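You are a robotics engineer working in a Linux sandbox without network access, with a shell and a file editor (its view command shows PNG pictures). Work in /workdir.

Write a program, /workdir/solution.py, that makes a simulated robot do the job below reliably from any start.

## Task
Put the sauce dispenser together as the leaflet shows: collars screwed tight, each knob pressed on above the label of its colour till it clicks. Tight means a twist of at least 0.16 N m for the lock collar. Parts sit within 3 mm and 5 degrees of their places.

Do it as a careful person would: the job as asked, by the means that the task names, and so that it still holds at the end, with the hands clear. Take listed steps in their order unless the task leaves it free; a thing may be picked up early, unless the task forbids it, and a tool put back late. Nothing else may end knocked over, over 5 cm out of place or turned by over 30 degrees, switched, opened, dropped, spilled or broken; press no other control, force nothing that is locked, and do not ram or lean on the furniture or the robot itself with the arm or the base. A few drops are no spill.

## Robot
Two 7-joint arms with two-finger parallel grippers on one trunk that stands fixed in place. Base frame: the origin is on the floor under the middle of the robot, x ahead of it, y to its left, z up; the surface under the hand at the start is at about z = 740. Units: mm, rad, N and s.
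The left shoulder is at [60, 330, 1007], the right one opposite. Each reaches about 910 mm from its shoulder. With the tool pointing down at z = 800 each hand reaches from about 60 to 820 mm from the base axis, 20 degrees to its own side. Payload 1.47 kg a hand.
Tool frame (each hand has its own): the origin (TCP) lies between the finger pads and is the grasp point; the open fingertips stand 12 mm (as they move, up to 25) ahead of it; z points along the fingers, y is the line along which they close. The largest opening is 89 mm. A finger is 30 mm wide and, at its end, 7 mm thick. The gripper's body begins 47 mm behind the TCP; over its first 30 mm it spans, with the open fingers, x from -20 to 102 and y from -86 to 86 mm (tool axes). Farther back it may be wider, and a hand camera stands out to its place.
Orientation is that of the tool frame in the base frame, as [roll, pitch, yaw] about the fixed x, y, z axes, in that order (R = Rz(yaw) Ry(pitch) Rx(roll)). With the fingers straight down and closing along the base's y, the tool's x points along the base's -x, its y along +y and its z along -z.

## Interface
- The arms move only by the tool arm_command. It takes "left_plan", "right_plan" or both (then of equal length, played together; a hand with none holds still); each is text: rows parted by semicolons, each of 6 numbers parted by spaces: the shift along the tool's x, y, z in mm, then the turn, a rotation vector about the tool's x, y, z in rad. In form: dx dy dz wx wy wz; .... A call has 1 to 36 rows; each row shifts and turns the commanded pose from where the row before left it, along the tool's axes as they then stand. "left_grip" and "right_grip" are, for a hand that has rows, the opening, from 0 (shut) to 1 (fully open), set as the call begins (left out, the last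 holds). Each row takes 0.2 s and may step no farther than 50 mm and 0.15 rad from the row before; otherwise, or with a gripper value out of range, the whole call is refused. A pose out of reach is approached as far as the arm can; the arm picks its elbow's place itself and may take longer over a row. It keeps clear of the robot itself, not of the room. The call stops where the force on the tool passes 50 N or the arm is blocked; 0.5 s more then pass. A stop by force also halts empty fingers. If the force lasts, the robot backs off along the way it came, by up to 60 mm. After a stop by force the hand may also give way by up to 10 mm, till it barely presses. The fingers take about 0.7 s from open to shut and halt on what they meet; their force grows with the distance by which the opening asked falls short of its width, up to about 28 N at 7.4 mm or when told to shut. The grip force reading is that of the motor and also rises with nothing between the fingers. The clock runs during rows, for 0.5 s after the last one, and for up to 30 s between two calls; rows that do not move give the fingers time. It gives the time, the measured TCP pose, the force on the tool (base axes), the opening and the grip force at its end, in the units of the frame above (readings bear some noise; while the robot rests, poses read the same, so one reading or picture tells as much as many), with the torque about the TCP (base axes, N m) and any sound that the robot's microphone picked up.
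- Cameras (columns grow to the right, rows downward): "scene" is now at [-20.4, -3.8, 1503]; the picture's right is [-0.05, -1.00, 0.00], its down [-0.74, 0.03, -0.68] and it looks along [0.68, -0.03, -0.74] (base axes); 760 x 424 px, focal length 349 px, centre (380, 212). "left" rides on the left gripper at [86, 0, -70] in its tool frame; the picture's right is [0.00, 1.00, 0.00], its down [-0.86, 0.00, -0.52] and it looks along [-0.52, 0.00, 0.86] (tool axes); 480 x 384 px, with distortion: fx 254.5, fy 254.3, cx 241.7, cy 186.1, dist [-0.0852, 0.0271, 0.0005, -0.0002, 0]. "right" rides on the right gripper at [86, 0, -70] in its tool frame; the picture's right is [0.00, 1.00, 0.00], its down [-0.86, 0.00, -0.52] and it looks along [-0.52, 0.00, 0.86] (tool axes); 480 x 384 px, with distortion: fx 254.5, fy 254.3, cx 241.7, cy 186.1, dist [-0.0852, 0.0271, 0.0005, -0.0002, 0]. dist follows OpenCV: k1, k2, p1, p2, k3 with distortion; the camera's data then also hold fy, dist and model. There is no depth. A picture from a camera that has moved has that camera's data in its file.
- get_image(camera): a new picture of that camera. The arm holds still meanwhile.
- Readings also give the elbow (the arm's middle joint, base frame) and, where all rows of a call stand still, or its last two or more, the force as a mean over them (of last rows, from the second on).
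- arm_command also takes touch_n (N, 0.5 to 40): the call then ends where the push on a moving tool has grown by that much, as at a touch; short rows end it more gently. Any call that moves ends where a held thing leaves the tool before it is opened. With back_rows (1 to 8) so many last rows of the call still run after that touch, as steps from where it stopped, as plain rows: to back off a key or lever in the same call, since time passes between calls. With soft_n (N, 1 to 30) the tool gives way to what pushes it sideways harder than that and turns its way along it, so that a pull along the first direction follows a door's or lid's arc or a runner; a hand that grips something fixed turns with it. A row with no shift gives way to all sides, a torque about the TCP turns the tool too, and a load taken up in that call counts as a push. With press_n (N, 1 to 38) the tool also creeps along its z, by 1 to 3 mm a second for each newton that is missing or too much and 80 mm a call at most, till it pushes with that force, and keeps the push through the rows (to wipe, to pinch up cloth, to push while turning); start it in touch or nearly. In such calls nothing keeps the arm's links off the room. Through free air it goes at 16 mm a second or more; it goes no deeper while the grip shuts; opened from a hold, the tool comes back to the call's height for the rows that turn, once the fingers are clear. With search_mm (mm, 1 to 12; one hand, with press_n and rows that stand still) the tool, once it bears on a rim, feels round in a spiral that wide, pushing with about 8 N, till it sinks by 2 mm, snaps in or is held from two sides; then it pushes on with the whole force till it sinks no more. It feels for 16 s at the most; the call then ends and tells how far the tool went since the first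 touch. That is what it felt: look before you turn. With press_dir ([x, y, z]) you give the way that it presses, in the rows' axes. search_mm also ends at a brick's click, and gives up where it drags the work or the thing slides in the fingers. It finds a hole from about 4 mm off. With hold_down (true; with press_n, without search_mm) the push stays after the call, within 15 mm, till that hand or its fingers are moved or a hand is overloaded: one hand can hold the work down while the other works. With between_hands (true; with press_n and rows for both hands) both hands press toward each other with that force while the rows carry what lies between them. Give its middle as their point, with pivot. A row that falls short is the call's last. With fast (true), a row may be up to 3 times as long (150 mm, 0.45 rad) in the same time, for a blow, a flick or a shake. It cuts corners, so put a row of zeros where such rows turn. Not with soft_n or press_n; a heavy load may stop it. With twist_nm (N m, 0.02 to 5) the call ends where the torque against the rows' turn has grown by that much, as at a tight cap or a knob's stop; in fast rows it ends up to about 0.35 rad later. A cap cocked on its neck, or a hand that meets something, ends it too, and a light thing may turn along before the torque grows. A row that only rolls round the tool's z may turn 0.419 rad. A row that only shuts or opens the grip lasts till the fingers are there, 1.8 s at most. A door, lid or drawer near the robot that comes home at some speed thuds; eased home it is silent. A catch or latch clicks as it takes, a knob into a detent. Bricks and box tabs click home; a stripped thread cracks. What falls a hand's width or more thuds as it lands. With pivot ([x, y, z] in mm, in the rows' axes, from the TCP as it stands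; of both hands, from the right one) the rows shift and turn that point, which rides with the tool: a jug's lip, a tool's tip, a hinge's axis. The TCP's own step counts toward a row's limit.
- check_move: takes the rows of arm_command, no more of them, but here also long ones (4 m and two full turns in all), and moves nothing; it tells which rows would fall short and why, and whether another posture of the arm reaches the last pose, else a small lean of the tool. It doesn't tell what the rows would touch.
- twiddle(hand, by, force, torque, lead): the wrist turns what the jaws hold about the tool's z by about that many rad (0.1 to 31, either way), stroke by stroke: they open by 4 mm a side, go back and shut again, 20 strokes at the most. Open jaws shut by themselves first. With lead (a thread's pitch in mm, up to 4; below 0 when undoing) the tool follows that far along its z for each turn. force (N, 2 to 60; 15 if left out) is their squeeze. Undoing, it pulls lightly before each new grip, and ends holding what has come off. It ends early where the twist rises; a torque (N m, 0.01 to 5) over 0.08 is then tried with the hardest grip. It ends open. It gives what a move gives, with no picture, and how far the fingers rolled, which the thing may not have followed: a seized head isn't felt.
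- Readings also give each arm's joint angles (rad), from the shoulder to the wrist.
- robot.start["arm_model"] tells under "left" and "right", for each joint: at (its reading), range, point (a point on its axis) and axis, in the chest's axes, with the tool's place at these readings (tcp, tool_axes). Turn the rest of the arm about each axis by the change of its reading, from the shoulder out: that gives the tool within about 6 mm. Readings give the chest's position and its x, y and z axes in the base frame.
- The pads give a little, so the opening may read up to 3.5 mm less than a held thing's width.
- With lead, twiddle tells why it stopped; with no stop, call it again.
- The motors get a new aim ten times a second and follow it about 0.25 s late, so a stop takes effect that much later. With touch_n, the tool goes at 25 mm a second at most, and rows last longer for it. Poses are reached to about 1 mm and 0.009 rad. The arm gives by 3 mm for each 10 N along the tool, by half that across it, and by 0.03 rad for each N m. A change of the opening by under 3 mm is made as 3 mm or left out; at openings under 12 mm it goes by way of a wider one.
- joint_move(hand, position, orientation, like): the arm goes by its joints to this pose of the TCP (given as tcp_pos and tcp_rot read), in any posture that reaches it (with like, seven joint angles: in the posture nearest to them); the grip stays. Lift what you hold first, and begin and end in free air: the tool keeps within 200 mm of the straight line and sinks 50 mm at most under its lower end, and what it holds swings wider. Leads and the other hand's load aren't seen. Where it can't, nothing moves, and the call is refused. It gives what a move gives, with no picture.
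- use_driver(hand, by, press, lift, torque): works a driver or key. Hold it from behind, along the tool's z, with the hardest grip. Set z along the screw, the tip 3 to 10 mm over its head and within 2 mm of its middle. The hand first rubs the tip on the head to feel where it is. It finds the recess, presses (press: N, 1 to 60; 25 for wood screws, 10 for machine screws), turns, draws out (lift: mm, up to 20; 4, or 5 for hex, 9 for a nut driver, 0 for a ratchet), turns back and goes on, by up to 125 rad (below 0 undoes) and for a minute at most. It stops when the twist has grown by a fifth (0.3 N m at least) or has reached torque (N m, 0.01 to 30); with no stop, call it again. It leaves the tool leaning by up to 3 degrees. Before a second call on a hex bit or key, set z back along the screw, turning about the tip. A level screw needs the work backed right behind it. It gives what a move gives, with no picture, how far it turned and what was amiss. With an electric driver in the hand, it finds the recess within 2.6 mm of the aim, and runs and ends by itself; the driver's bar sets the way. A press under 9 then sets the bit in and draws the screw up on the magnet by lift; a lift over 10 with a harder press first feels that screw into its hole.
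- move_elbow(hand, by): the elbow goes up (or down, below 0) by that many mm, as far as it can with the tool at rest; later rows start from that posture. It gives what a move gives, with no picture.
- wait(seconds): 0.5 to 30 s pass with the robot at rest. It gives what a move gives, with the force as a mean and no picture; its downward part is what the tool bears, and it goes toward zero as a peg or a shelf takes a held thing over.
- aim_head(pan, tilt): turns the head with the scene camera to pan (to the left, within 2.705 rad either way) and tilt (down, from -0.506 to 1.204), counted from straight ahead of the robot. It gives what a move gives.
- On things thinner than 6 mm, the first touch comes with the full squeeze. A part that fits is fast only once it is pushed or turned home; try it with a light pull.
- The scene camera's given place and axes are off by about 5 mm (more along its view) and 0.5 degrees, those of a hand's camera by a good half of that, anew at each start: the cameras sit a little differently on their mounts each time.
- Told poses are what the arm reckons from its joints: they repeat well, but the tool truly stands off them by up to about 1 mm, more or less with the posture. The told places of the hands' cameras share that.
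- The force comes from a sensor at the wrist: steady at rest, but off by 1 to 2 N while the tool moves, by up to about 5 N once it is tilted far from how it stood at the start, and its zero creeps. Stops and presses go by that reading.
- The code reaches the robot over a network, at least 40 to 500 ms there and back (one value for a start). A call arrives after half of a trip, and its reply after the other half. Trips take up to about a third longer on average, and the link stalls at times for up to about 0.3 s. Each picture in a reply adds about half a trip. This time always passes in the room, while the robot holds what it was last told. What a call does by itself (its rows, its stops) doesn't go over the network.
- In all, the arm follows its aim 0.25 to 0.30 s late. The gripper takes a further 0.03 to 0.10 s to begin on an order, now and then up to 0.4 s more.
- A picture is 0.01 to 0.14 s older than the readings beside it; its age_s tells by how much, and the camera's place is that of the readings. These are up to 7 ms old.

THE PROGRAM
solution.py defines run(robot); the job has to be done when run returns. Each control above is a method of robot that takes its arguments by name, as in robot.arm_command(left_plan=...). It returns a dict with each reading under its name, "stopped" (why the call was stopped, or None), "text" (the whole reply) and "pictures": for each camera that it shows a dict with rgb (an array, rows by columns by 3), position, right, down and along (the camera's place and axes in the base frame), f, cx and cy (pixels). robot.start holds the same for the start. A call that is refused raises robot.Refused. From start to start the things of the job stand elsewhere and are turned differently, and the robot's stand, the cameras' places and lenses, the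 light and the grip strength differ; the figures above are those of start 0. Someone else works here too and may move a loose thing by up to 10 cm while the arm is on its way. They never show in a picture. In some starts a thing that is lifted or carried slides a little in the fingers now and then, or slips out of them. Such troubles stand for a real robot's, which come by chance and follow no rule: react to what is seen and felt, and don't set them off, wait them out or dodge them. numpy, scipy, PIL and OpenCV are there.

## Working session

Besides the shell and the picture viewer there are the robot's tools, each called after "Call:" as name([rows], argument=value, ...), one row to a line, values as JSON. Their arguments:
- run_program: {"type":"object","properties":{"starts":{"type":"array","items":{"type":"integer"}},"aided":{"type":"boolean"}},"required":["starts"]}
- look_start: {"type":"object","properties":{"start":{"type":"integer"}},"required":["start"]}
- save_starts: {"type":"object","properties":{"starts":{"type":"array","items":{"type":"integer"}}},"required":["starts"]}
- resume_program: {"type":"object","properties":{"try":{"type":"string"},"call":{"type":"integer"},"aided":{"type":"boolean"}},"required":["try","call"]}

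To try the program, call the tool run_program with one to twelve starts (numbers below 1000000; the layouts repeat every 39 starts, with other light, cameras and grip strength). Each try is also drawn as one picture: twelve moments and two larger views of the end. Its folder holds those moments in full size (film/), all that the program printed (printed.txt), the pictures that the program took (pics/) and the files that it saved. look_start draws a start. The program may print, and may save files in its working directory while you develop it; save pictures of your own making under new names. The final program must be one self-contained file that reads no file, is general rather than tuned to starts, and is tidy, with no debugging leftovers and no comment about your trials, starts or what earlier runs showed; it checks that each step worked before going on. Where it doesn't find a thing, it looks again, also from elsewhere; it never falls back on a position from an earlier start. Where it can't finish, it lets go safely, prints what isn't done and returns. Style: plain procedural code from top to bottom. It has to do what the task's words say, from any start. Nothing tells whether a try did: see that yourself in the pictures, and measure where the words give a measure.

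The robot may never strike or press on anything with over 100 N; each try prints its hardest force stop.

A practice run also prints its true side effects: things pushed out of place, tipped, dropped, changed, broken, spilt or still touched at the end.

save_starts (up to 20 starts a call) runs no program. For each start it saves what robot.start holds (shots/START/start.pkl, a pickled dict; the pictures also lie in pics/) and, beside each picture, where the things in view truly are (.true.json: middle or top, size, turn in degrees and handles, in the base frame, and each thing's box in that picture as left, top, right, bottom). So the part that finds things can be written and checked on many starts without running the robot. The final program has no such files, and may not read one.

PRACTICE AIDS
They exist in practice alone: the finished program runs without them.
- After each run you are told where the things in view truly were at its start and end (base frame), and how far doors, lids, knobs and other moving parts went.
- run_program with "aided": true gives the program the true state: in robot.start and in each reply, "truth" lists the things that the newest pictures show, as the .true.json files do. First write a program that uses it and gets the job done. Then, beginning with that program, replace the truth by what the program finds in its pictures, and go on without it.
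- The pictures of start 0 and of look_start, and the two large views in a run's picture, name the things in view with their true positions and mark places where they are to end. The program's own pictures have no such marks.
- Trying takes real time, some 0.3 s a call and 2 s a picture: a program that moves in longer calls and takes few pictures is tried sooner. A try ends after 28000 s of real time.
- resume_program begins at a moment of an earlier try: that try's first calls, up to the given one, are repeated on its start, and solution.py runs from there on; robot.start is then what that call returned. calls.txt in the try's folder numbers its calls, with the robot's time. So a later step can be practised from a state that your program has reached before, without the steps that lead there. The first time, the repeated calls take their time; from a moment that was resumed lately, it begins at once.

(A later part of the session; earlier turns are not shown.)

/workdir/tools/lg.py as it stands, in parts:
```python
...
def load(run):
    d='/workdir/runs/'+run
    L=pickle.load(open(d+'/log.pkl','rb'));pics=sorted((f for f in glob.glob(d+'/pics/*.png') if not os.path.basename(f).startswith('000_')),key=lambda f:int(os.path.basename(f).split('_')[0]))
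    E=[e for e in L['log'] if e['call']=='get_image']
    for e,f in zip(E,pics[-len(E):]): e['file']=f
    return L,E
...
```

View /workdir/runs/037_start230/film.png

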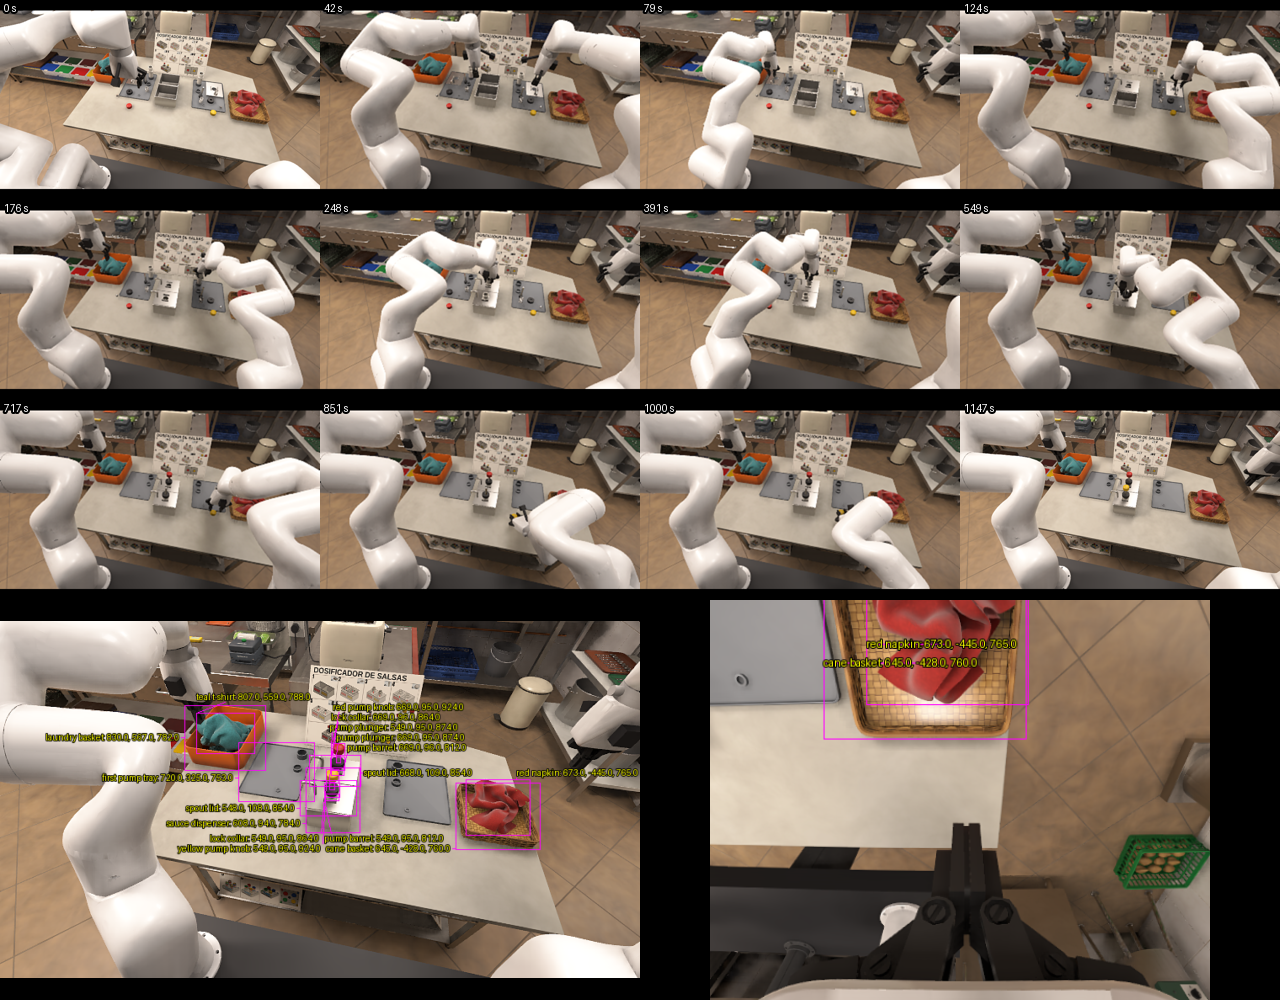

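```bash
cd /workdir && grep -n -i "label" solution.py | head -30; cat runs/037_start224/pics/463_right.json; ls runs/037_start224/pics/*.png | wc -l; ls runs/037_start224/pics/*.png | head -30
```

```text
558:    _, labels, stats, _ = cv2.connectedComponentsWithStats(plain)
559:    return ((labels == 0) | (stats[labels, cv2.CC_STAT_AREA] < 3000)).astype(np.float32)
582:def read_labels(views, body):
583:    """The body's pose with its labels on its -y side, the x of each colour's well, and how plain that was."""
1306:def find_labels(views):
1309:    pose, wells, plain = read_labels(views, body)
1316:                pose, wells, plain = read_labels(views, body)
1318:        raise Trouble("the labels could not be read")
2097:    find_labels(take_stock())
{"position": [735.5, -120.8, 1054.9], "right": [0.3322, -0.9432, 0.0055], "down": [-0.8103, -0.2824, 0.5136], "along": [-0.4829, -0.175, -0.858], "f": 254.5, "cx": 241.7, "cy": 186.1, "fy": 254.3, "dist": [-0.0852, 0.0271, 0.0005, -0.0002, 0], "model": "radial", "age_s": 0.033}71
runs/037_start224/pics/000_left.png
runs/037_start224/pics/000_right.png
runs/037_start224/pics/000_scene.png
runs/037_start224/pics/005_left.png
runs/037_start224/pics/006_right.png
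runs/037_start224/pics/008_left.png
runs/037_start224/pics/009_right.png
runs/037_start224/pics/012_left.png
runs/037_start224/pics/013_right.png
runs/037_start224/pics/016_left.png
runs/037_start224/pics/017_right.png
runs/037_start224/pics/019_left.png
runs/037_start224/pics/020_right.png
runs/037_start224/pics/023_left.png
runs/037_start224/pics/024_right.png
runs/037_start224/pics/031_left.png
runs/037_start224/pics/035_left.png
runs/037_start224/pics/044_left.png
runs/037_start224/pics/047_left.png
runs/037_start224/pics/056_left.png
runs/037_start224/pics/059_left.png
runs/037_start224/pics/065_right.png
runs/037_start224/pics/070_right.png
runs/037_start224/pics/079_right.png
runs/037_start224/pics/082_right.png
runs/037_start224/pics/092_right.png
runs/037_start224/pics/095_right.png
runs/037_start224/pics/100_right.png
runs/037_start224/pics/108_right.png
runs/037_start224/pics/117_right.png
```

```bash
cd /workdir && python3 - <<'E'
import glob,cv2,json,numpy as np
tiles=[]
for s in range(224,236):
    best=None
    for f in sorted(glob.glob(f'runs/037_start{s}/pics/*_left.png')+glob.glob(f'runs/037_start{s}/pics/*_right.png'))[:22]:
        d=json.load(open(f[:-4]+'.json')); im=cv2.imread(f)
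        h=cv2.cvtColor(im,cv2.COLOR_BGR2HSV)
        # rays to z=785 plane, restricted to the middle of the table
        v,u=np.mgrid[:im.shape[0],:im.shape[1]]
        ray=((u-d['cx'])/d['f'])[...,None]*np.array(d['right'])+((v-d['cy'])/d['f'])[...,None]*np.array(d['down'])+np.array(d['along'])
        t=(785-d['position'][2])/np.minimum(ray[...,2],-1e-3)
        P=np.array(d['position'])+t[...,None]*ray
        ok=(P[...,0]>560)&(P[...,0]<850)&(np.abs(P[...,1]-50)<190)
        red=((h[...,0]<6)|(h[...,0]>172))&(h[...,1]>130)&(h[...,2]>60)&ok
        yel=(h[...,0]>18)&(h[...,0]<34)&(h[...,1]>130)&(h[...,2]>70)&ok
        sc=min(red.sum(),yel.sum())
        if best is None or sc>best[0]:
            best=(sc,f,im,[np.median(P[m],0).round() if m.any() else None for m in (red,yel)])
    sc,f,im,pp=best
    print(s,f,sc,'red',pp[0],'yellow',pp[1])
    a=cv2.resize(im,(360,288))
    e=cv2.imread(sorted(glob.glob(f'runs/037_start{s}/film/*.png'))[-1])[120:280,270:430]
    e=cv2.resize(e,(288,288),interpolation=cv2.INTER_CUBIC)
    t=np.hstack([a,e]); cv2.putText(t,f'{s} {f.split("/")[-1][:-4]}',(5,20),0,0.6,(0,255,0),2)
    tiles.append(t)
cv2.imwrite('/tmp/l037.png',np.vstack([np.hstack(tiles[i:i+3]) for i in range(0,12,3)]))
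E
```

```text
224 runs/037_start224/pics/020_right.png 42 red [584.  99. 785.] yellow [845. -41. 785.]
225 runs/037_start225/pics/019_left.png 742 red [743.  24. 785.] yellow [621.  22. 785.]
226 runs/037_start226/pics/016_left.png 493 red [674.  32. 785.] yellow [581.  49. 785.]
227 runs/037_start227/pics/021_right.png 54 red [587. 134. 785.] yellow [842. -38. 785.]
228 runs/037_start228/pics/016_left.png 483 red [713.  94. 785.] yellow [620.  76. 785.]
229 runs/037_start229/pics/020_left.png 111 red [816.  50. 785.] yellow [813.  40. 785.]
230 runs/037_start230/pics/012_left.png 1406 red [734. 174. 785.] yellow [619. 175. 785.]
231 runs/037_start231/pics/031_left.png 155 red [842. 135. 785.] yellow [831. 108. 785.]
232 runs/037_start232/pics/013_right.png 536 red [ 675. -134.  785.] yellow [ 764. -130.  785.]
233 runs/037_start233/pics/013_right.png 150 red [ 568. -130.  785.] yellow [ 640. -121.  785.]
234 runs/037_start234/pics/015_left.png 448 red [709.  60. 785.] yellow [615.  69. 785.]
235 runs/037_start235/pics/023_left.png 257 red [798. 101. 785.] yellow [788.  72. 785.]
```

View /tmp/l037.png

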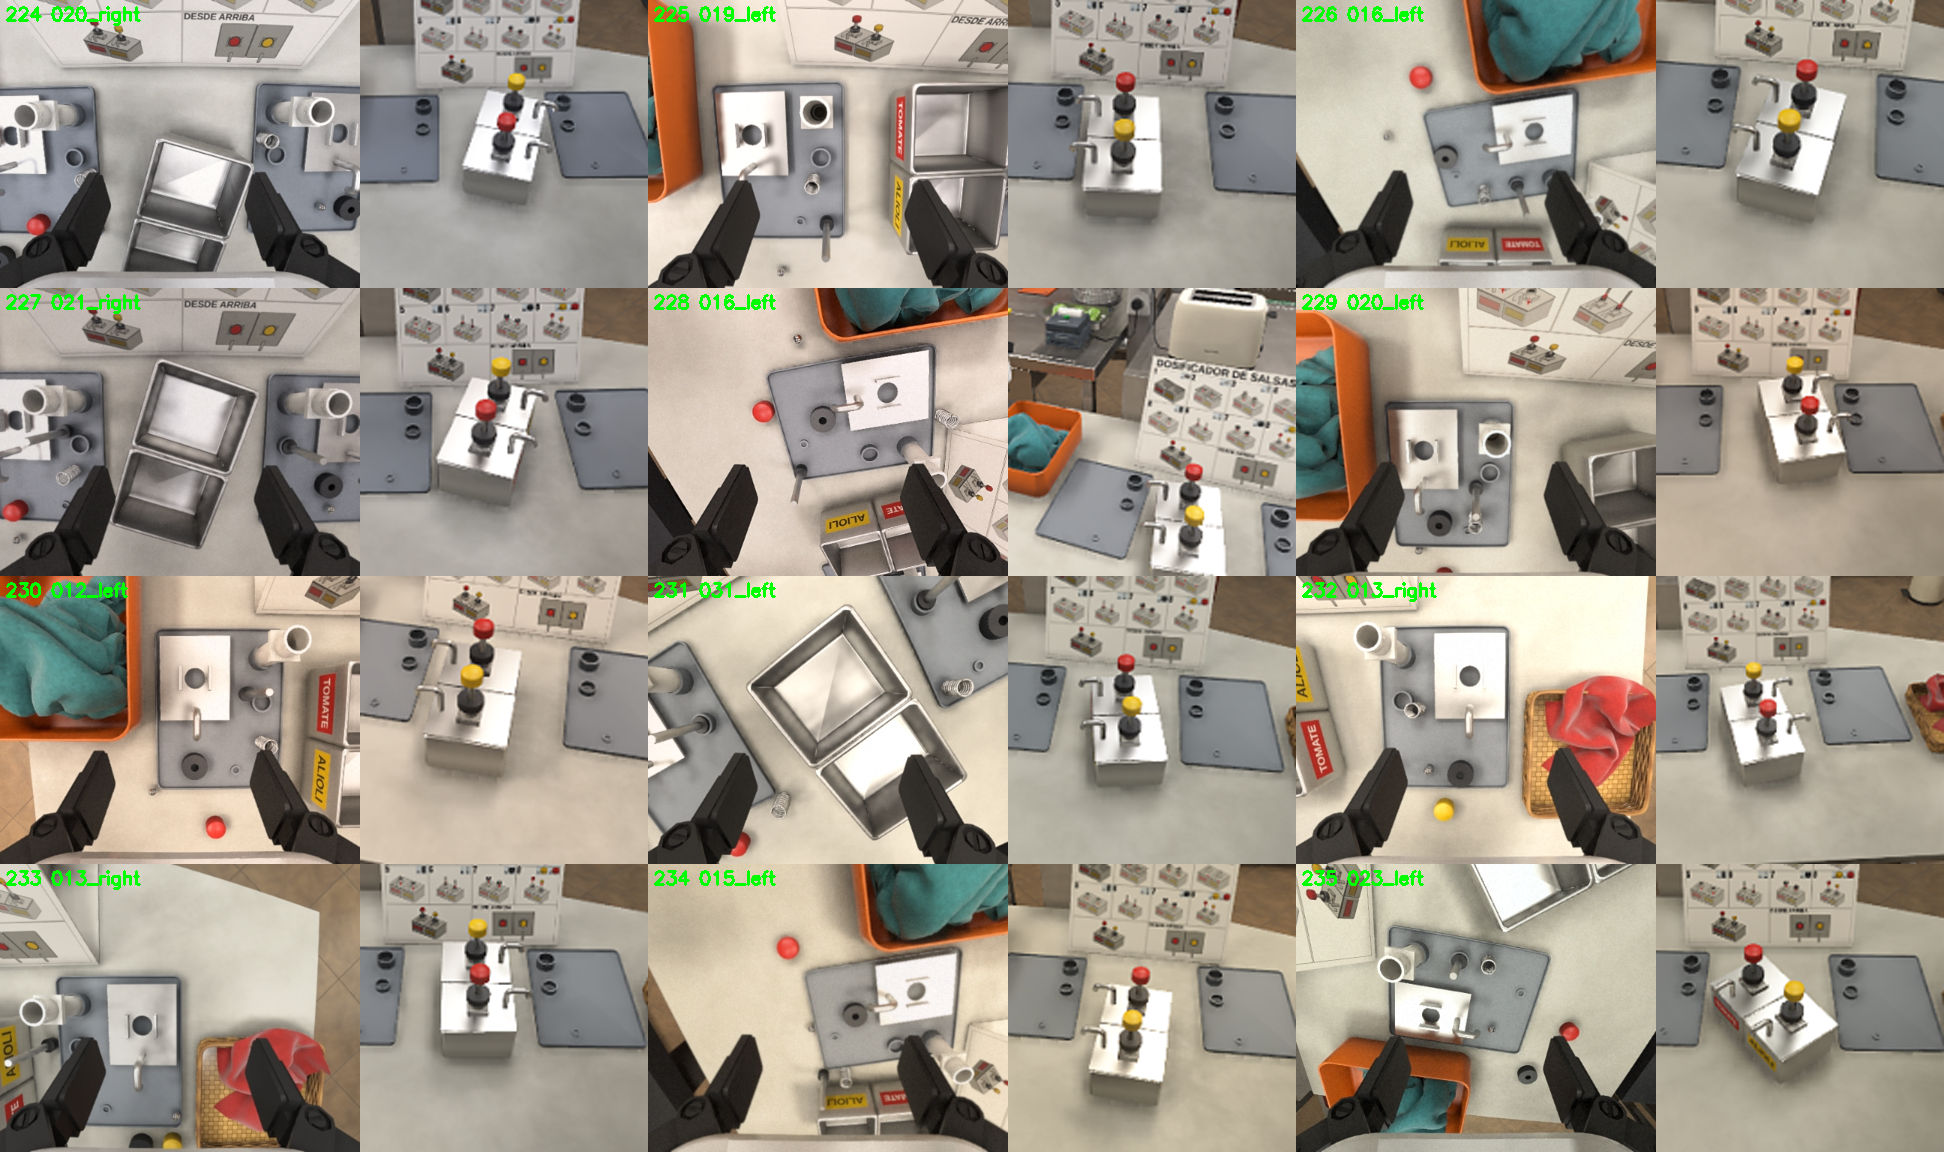

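```bash
cd /workdir && python3 - <<'E'
import glob,cv2,json,numpy as np
rows=[]
for s,h in ((224,'right'),(227,'right'),(229,'right'),(231,'left')):
    fs=sorted(glob.glob(f'runs/037_start{s}/pics/*_{h}.png'))[1:7]
    r=[]
    for f in fs:
        t=cv2.resize(cv2.imread(f),(320,256)); d=json.load(open(f[:-4]+'.json'))
        cv2.putText(t,f'{s} {f.split("/")[-1][:-4]} up={-np.round(d["down"][:2],1)}',(3,16),0,0.45,(0,160,0),2); r.append(t)
    rows.append(np.hstack(r))
cv2.imwrite('/tmp/l037b.png',np.vstack(rows))
E
```

```text
(no output)
```

View /tmp/l037b.png

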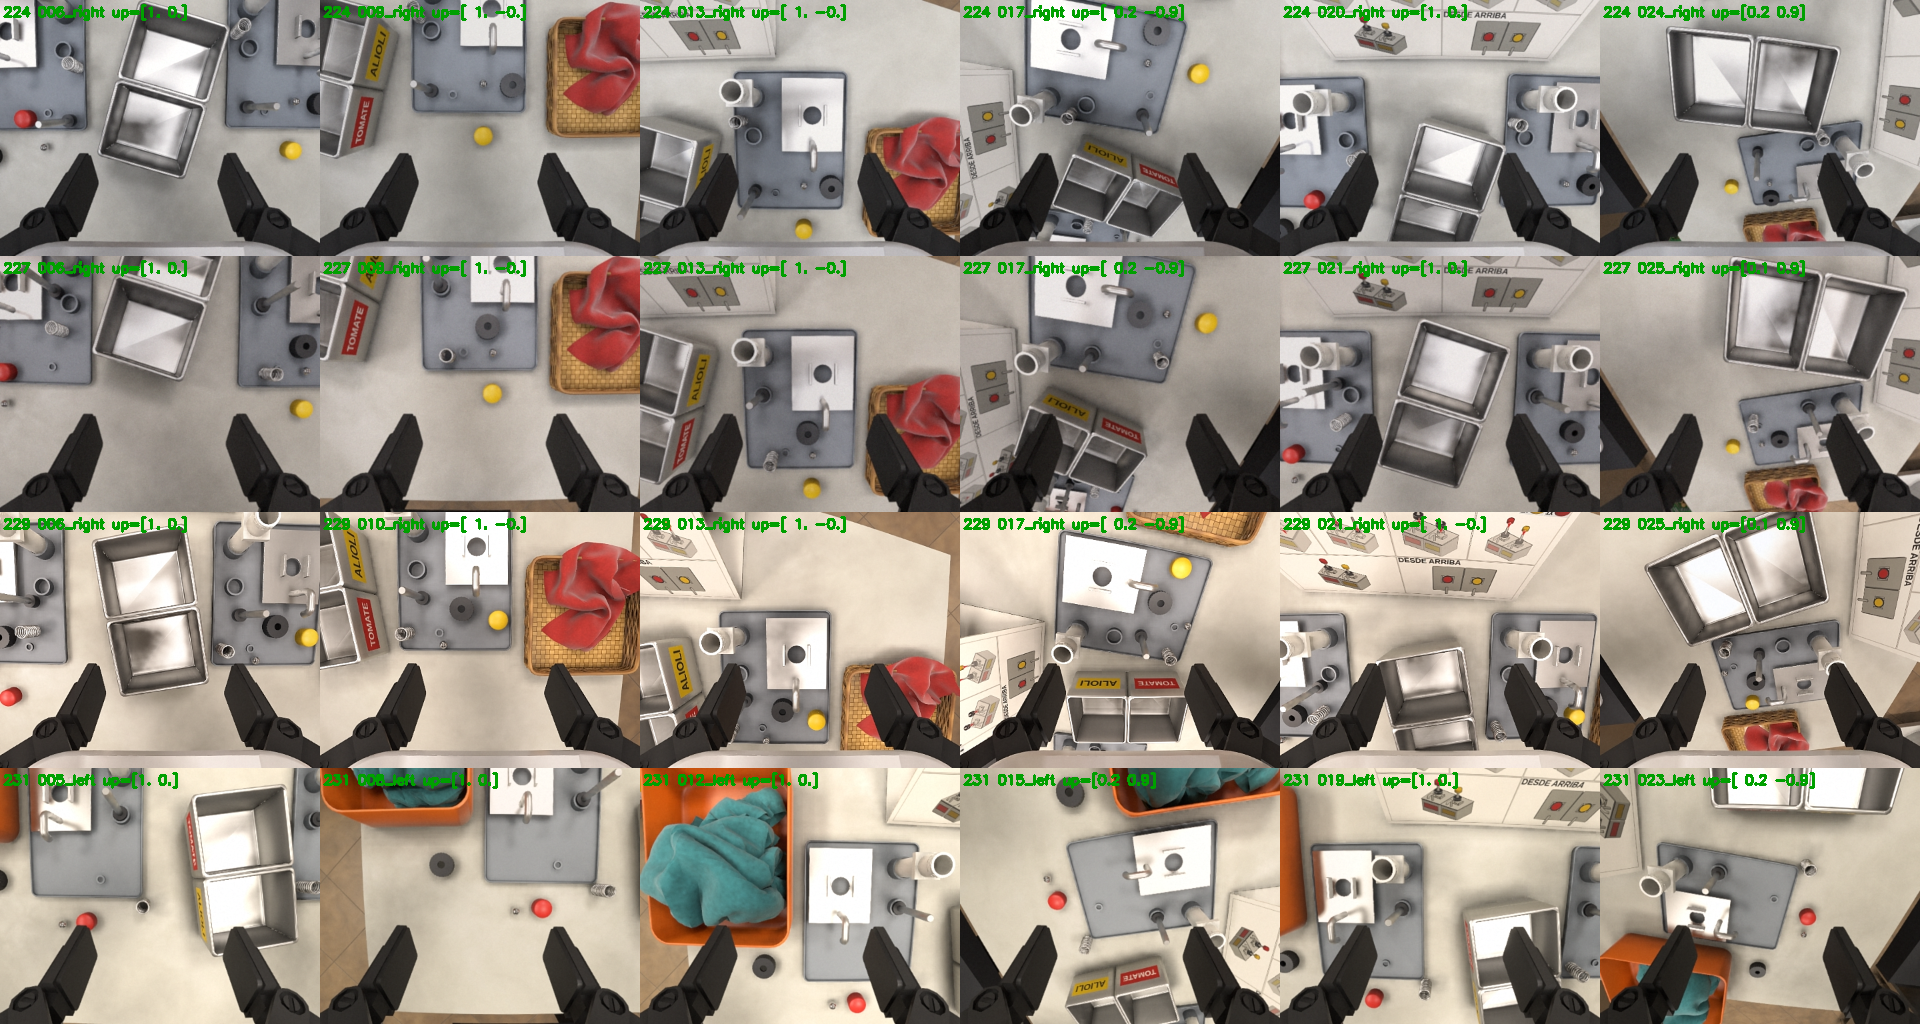

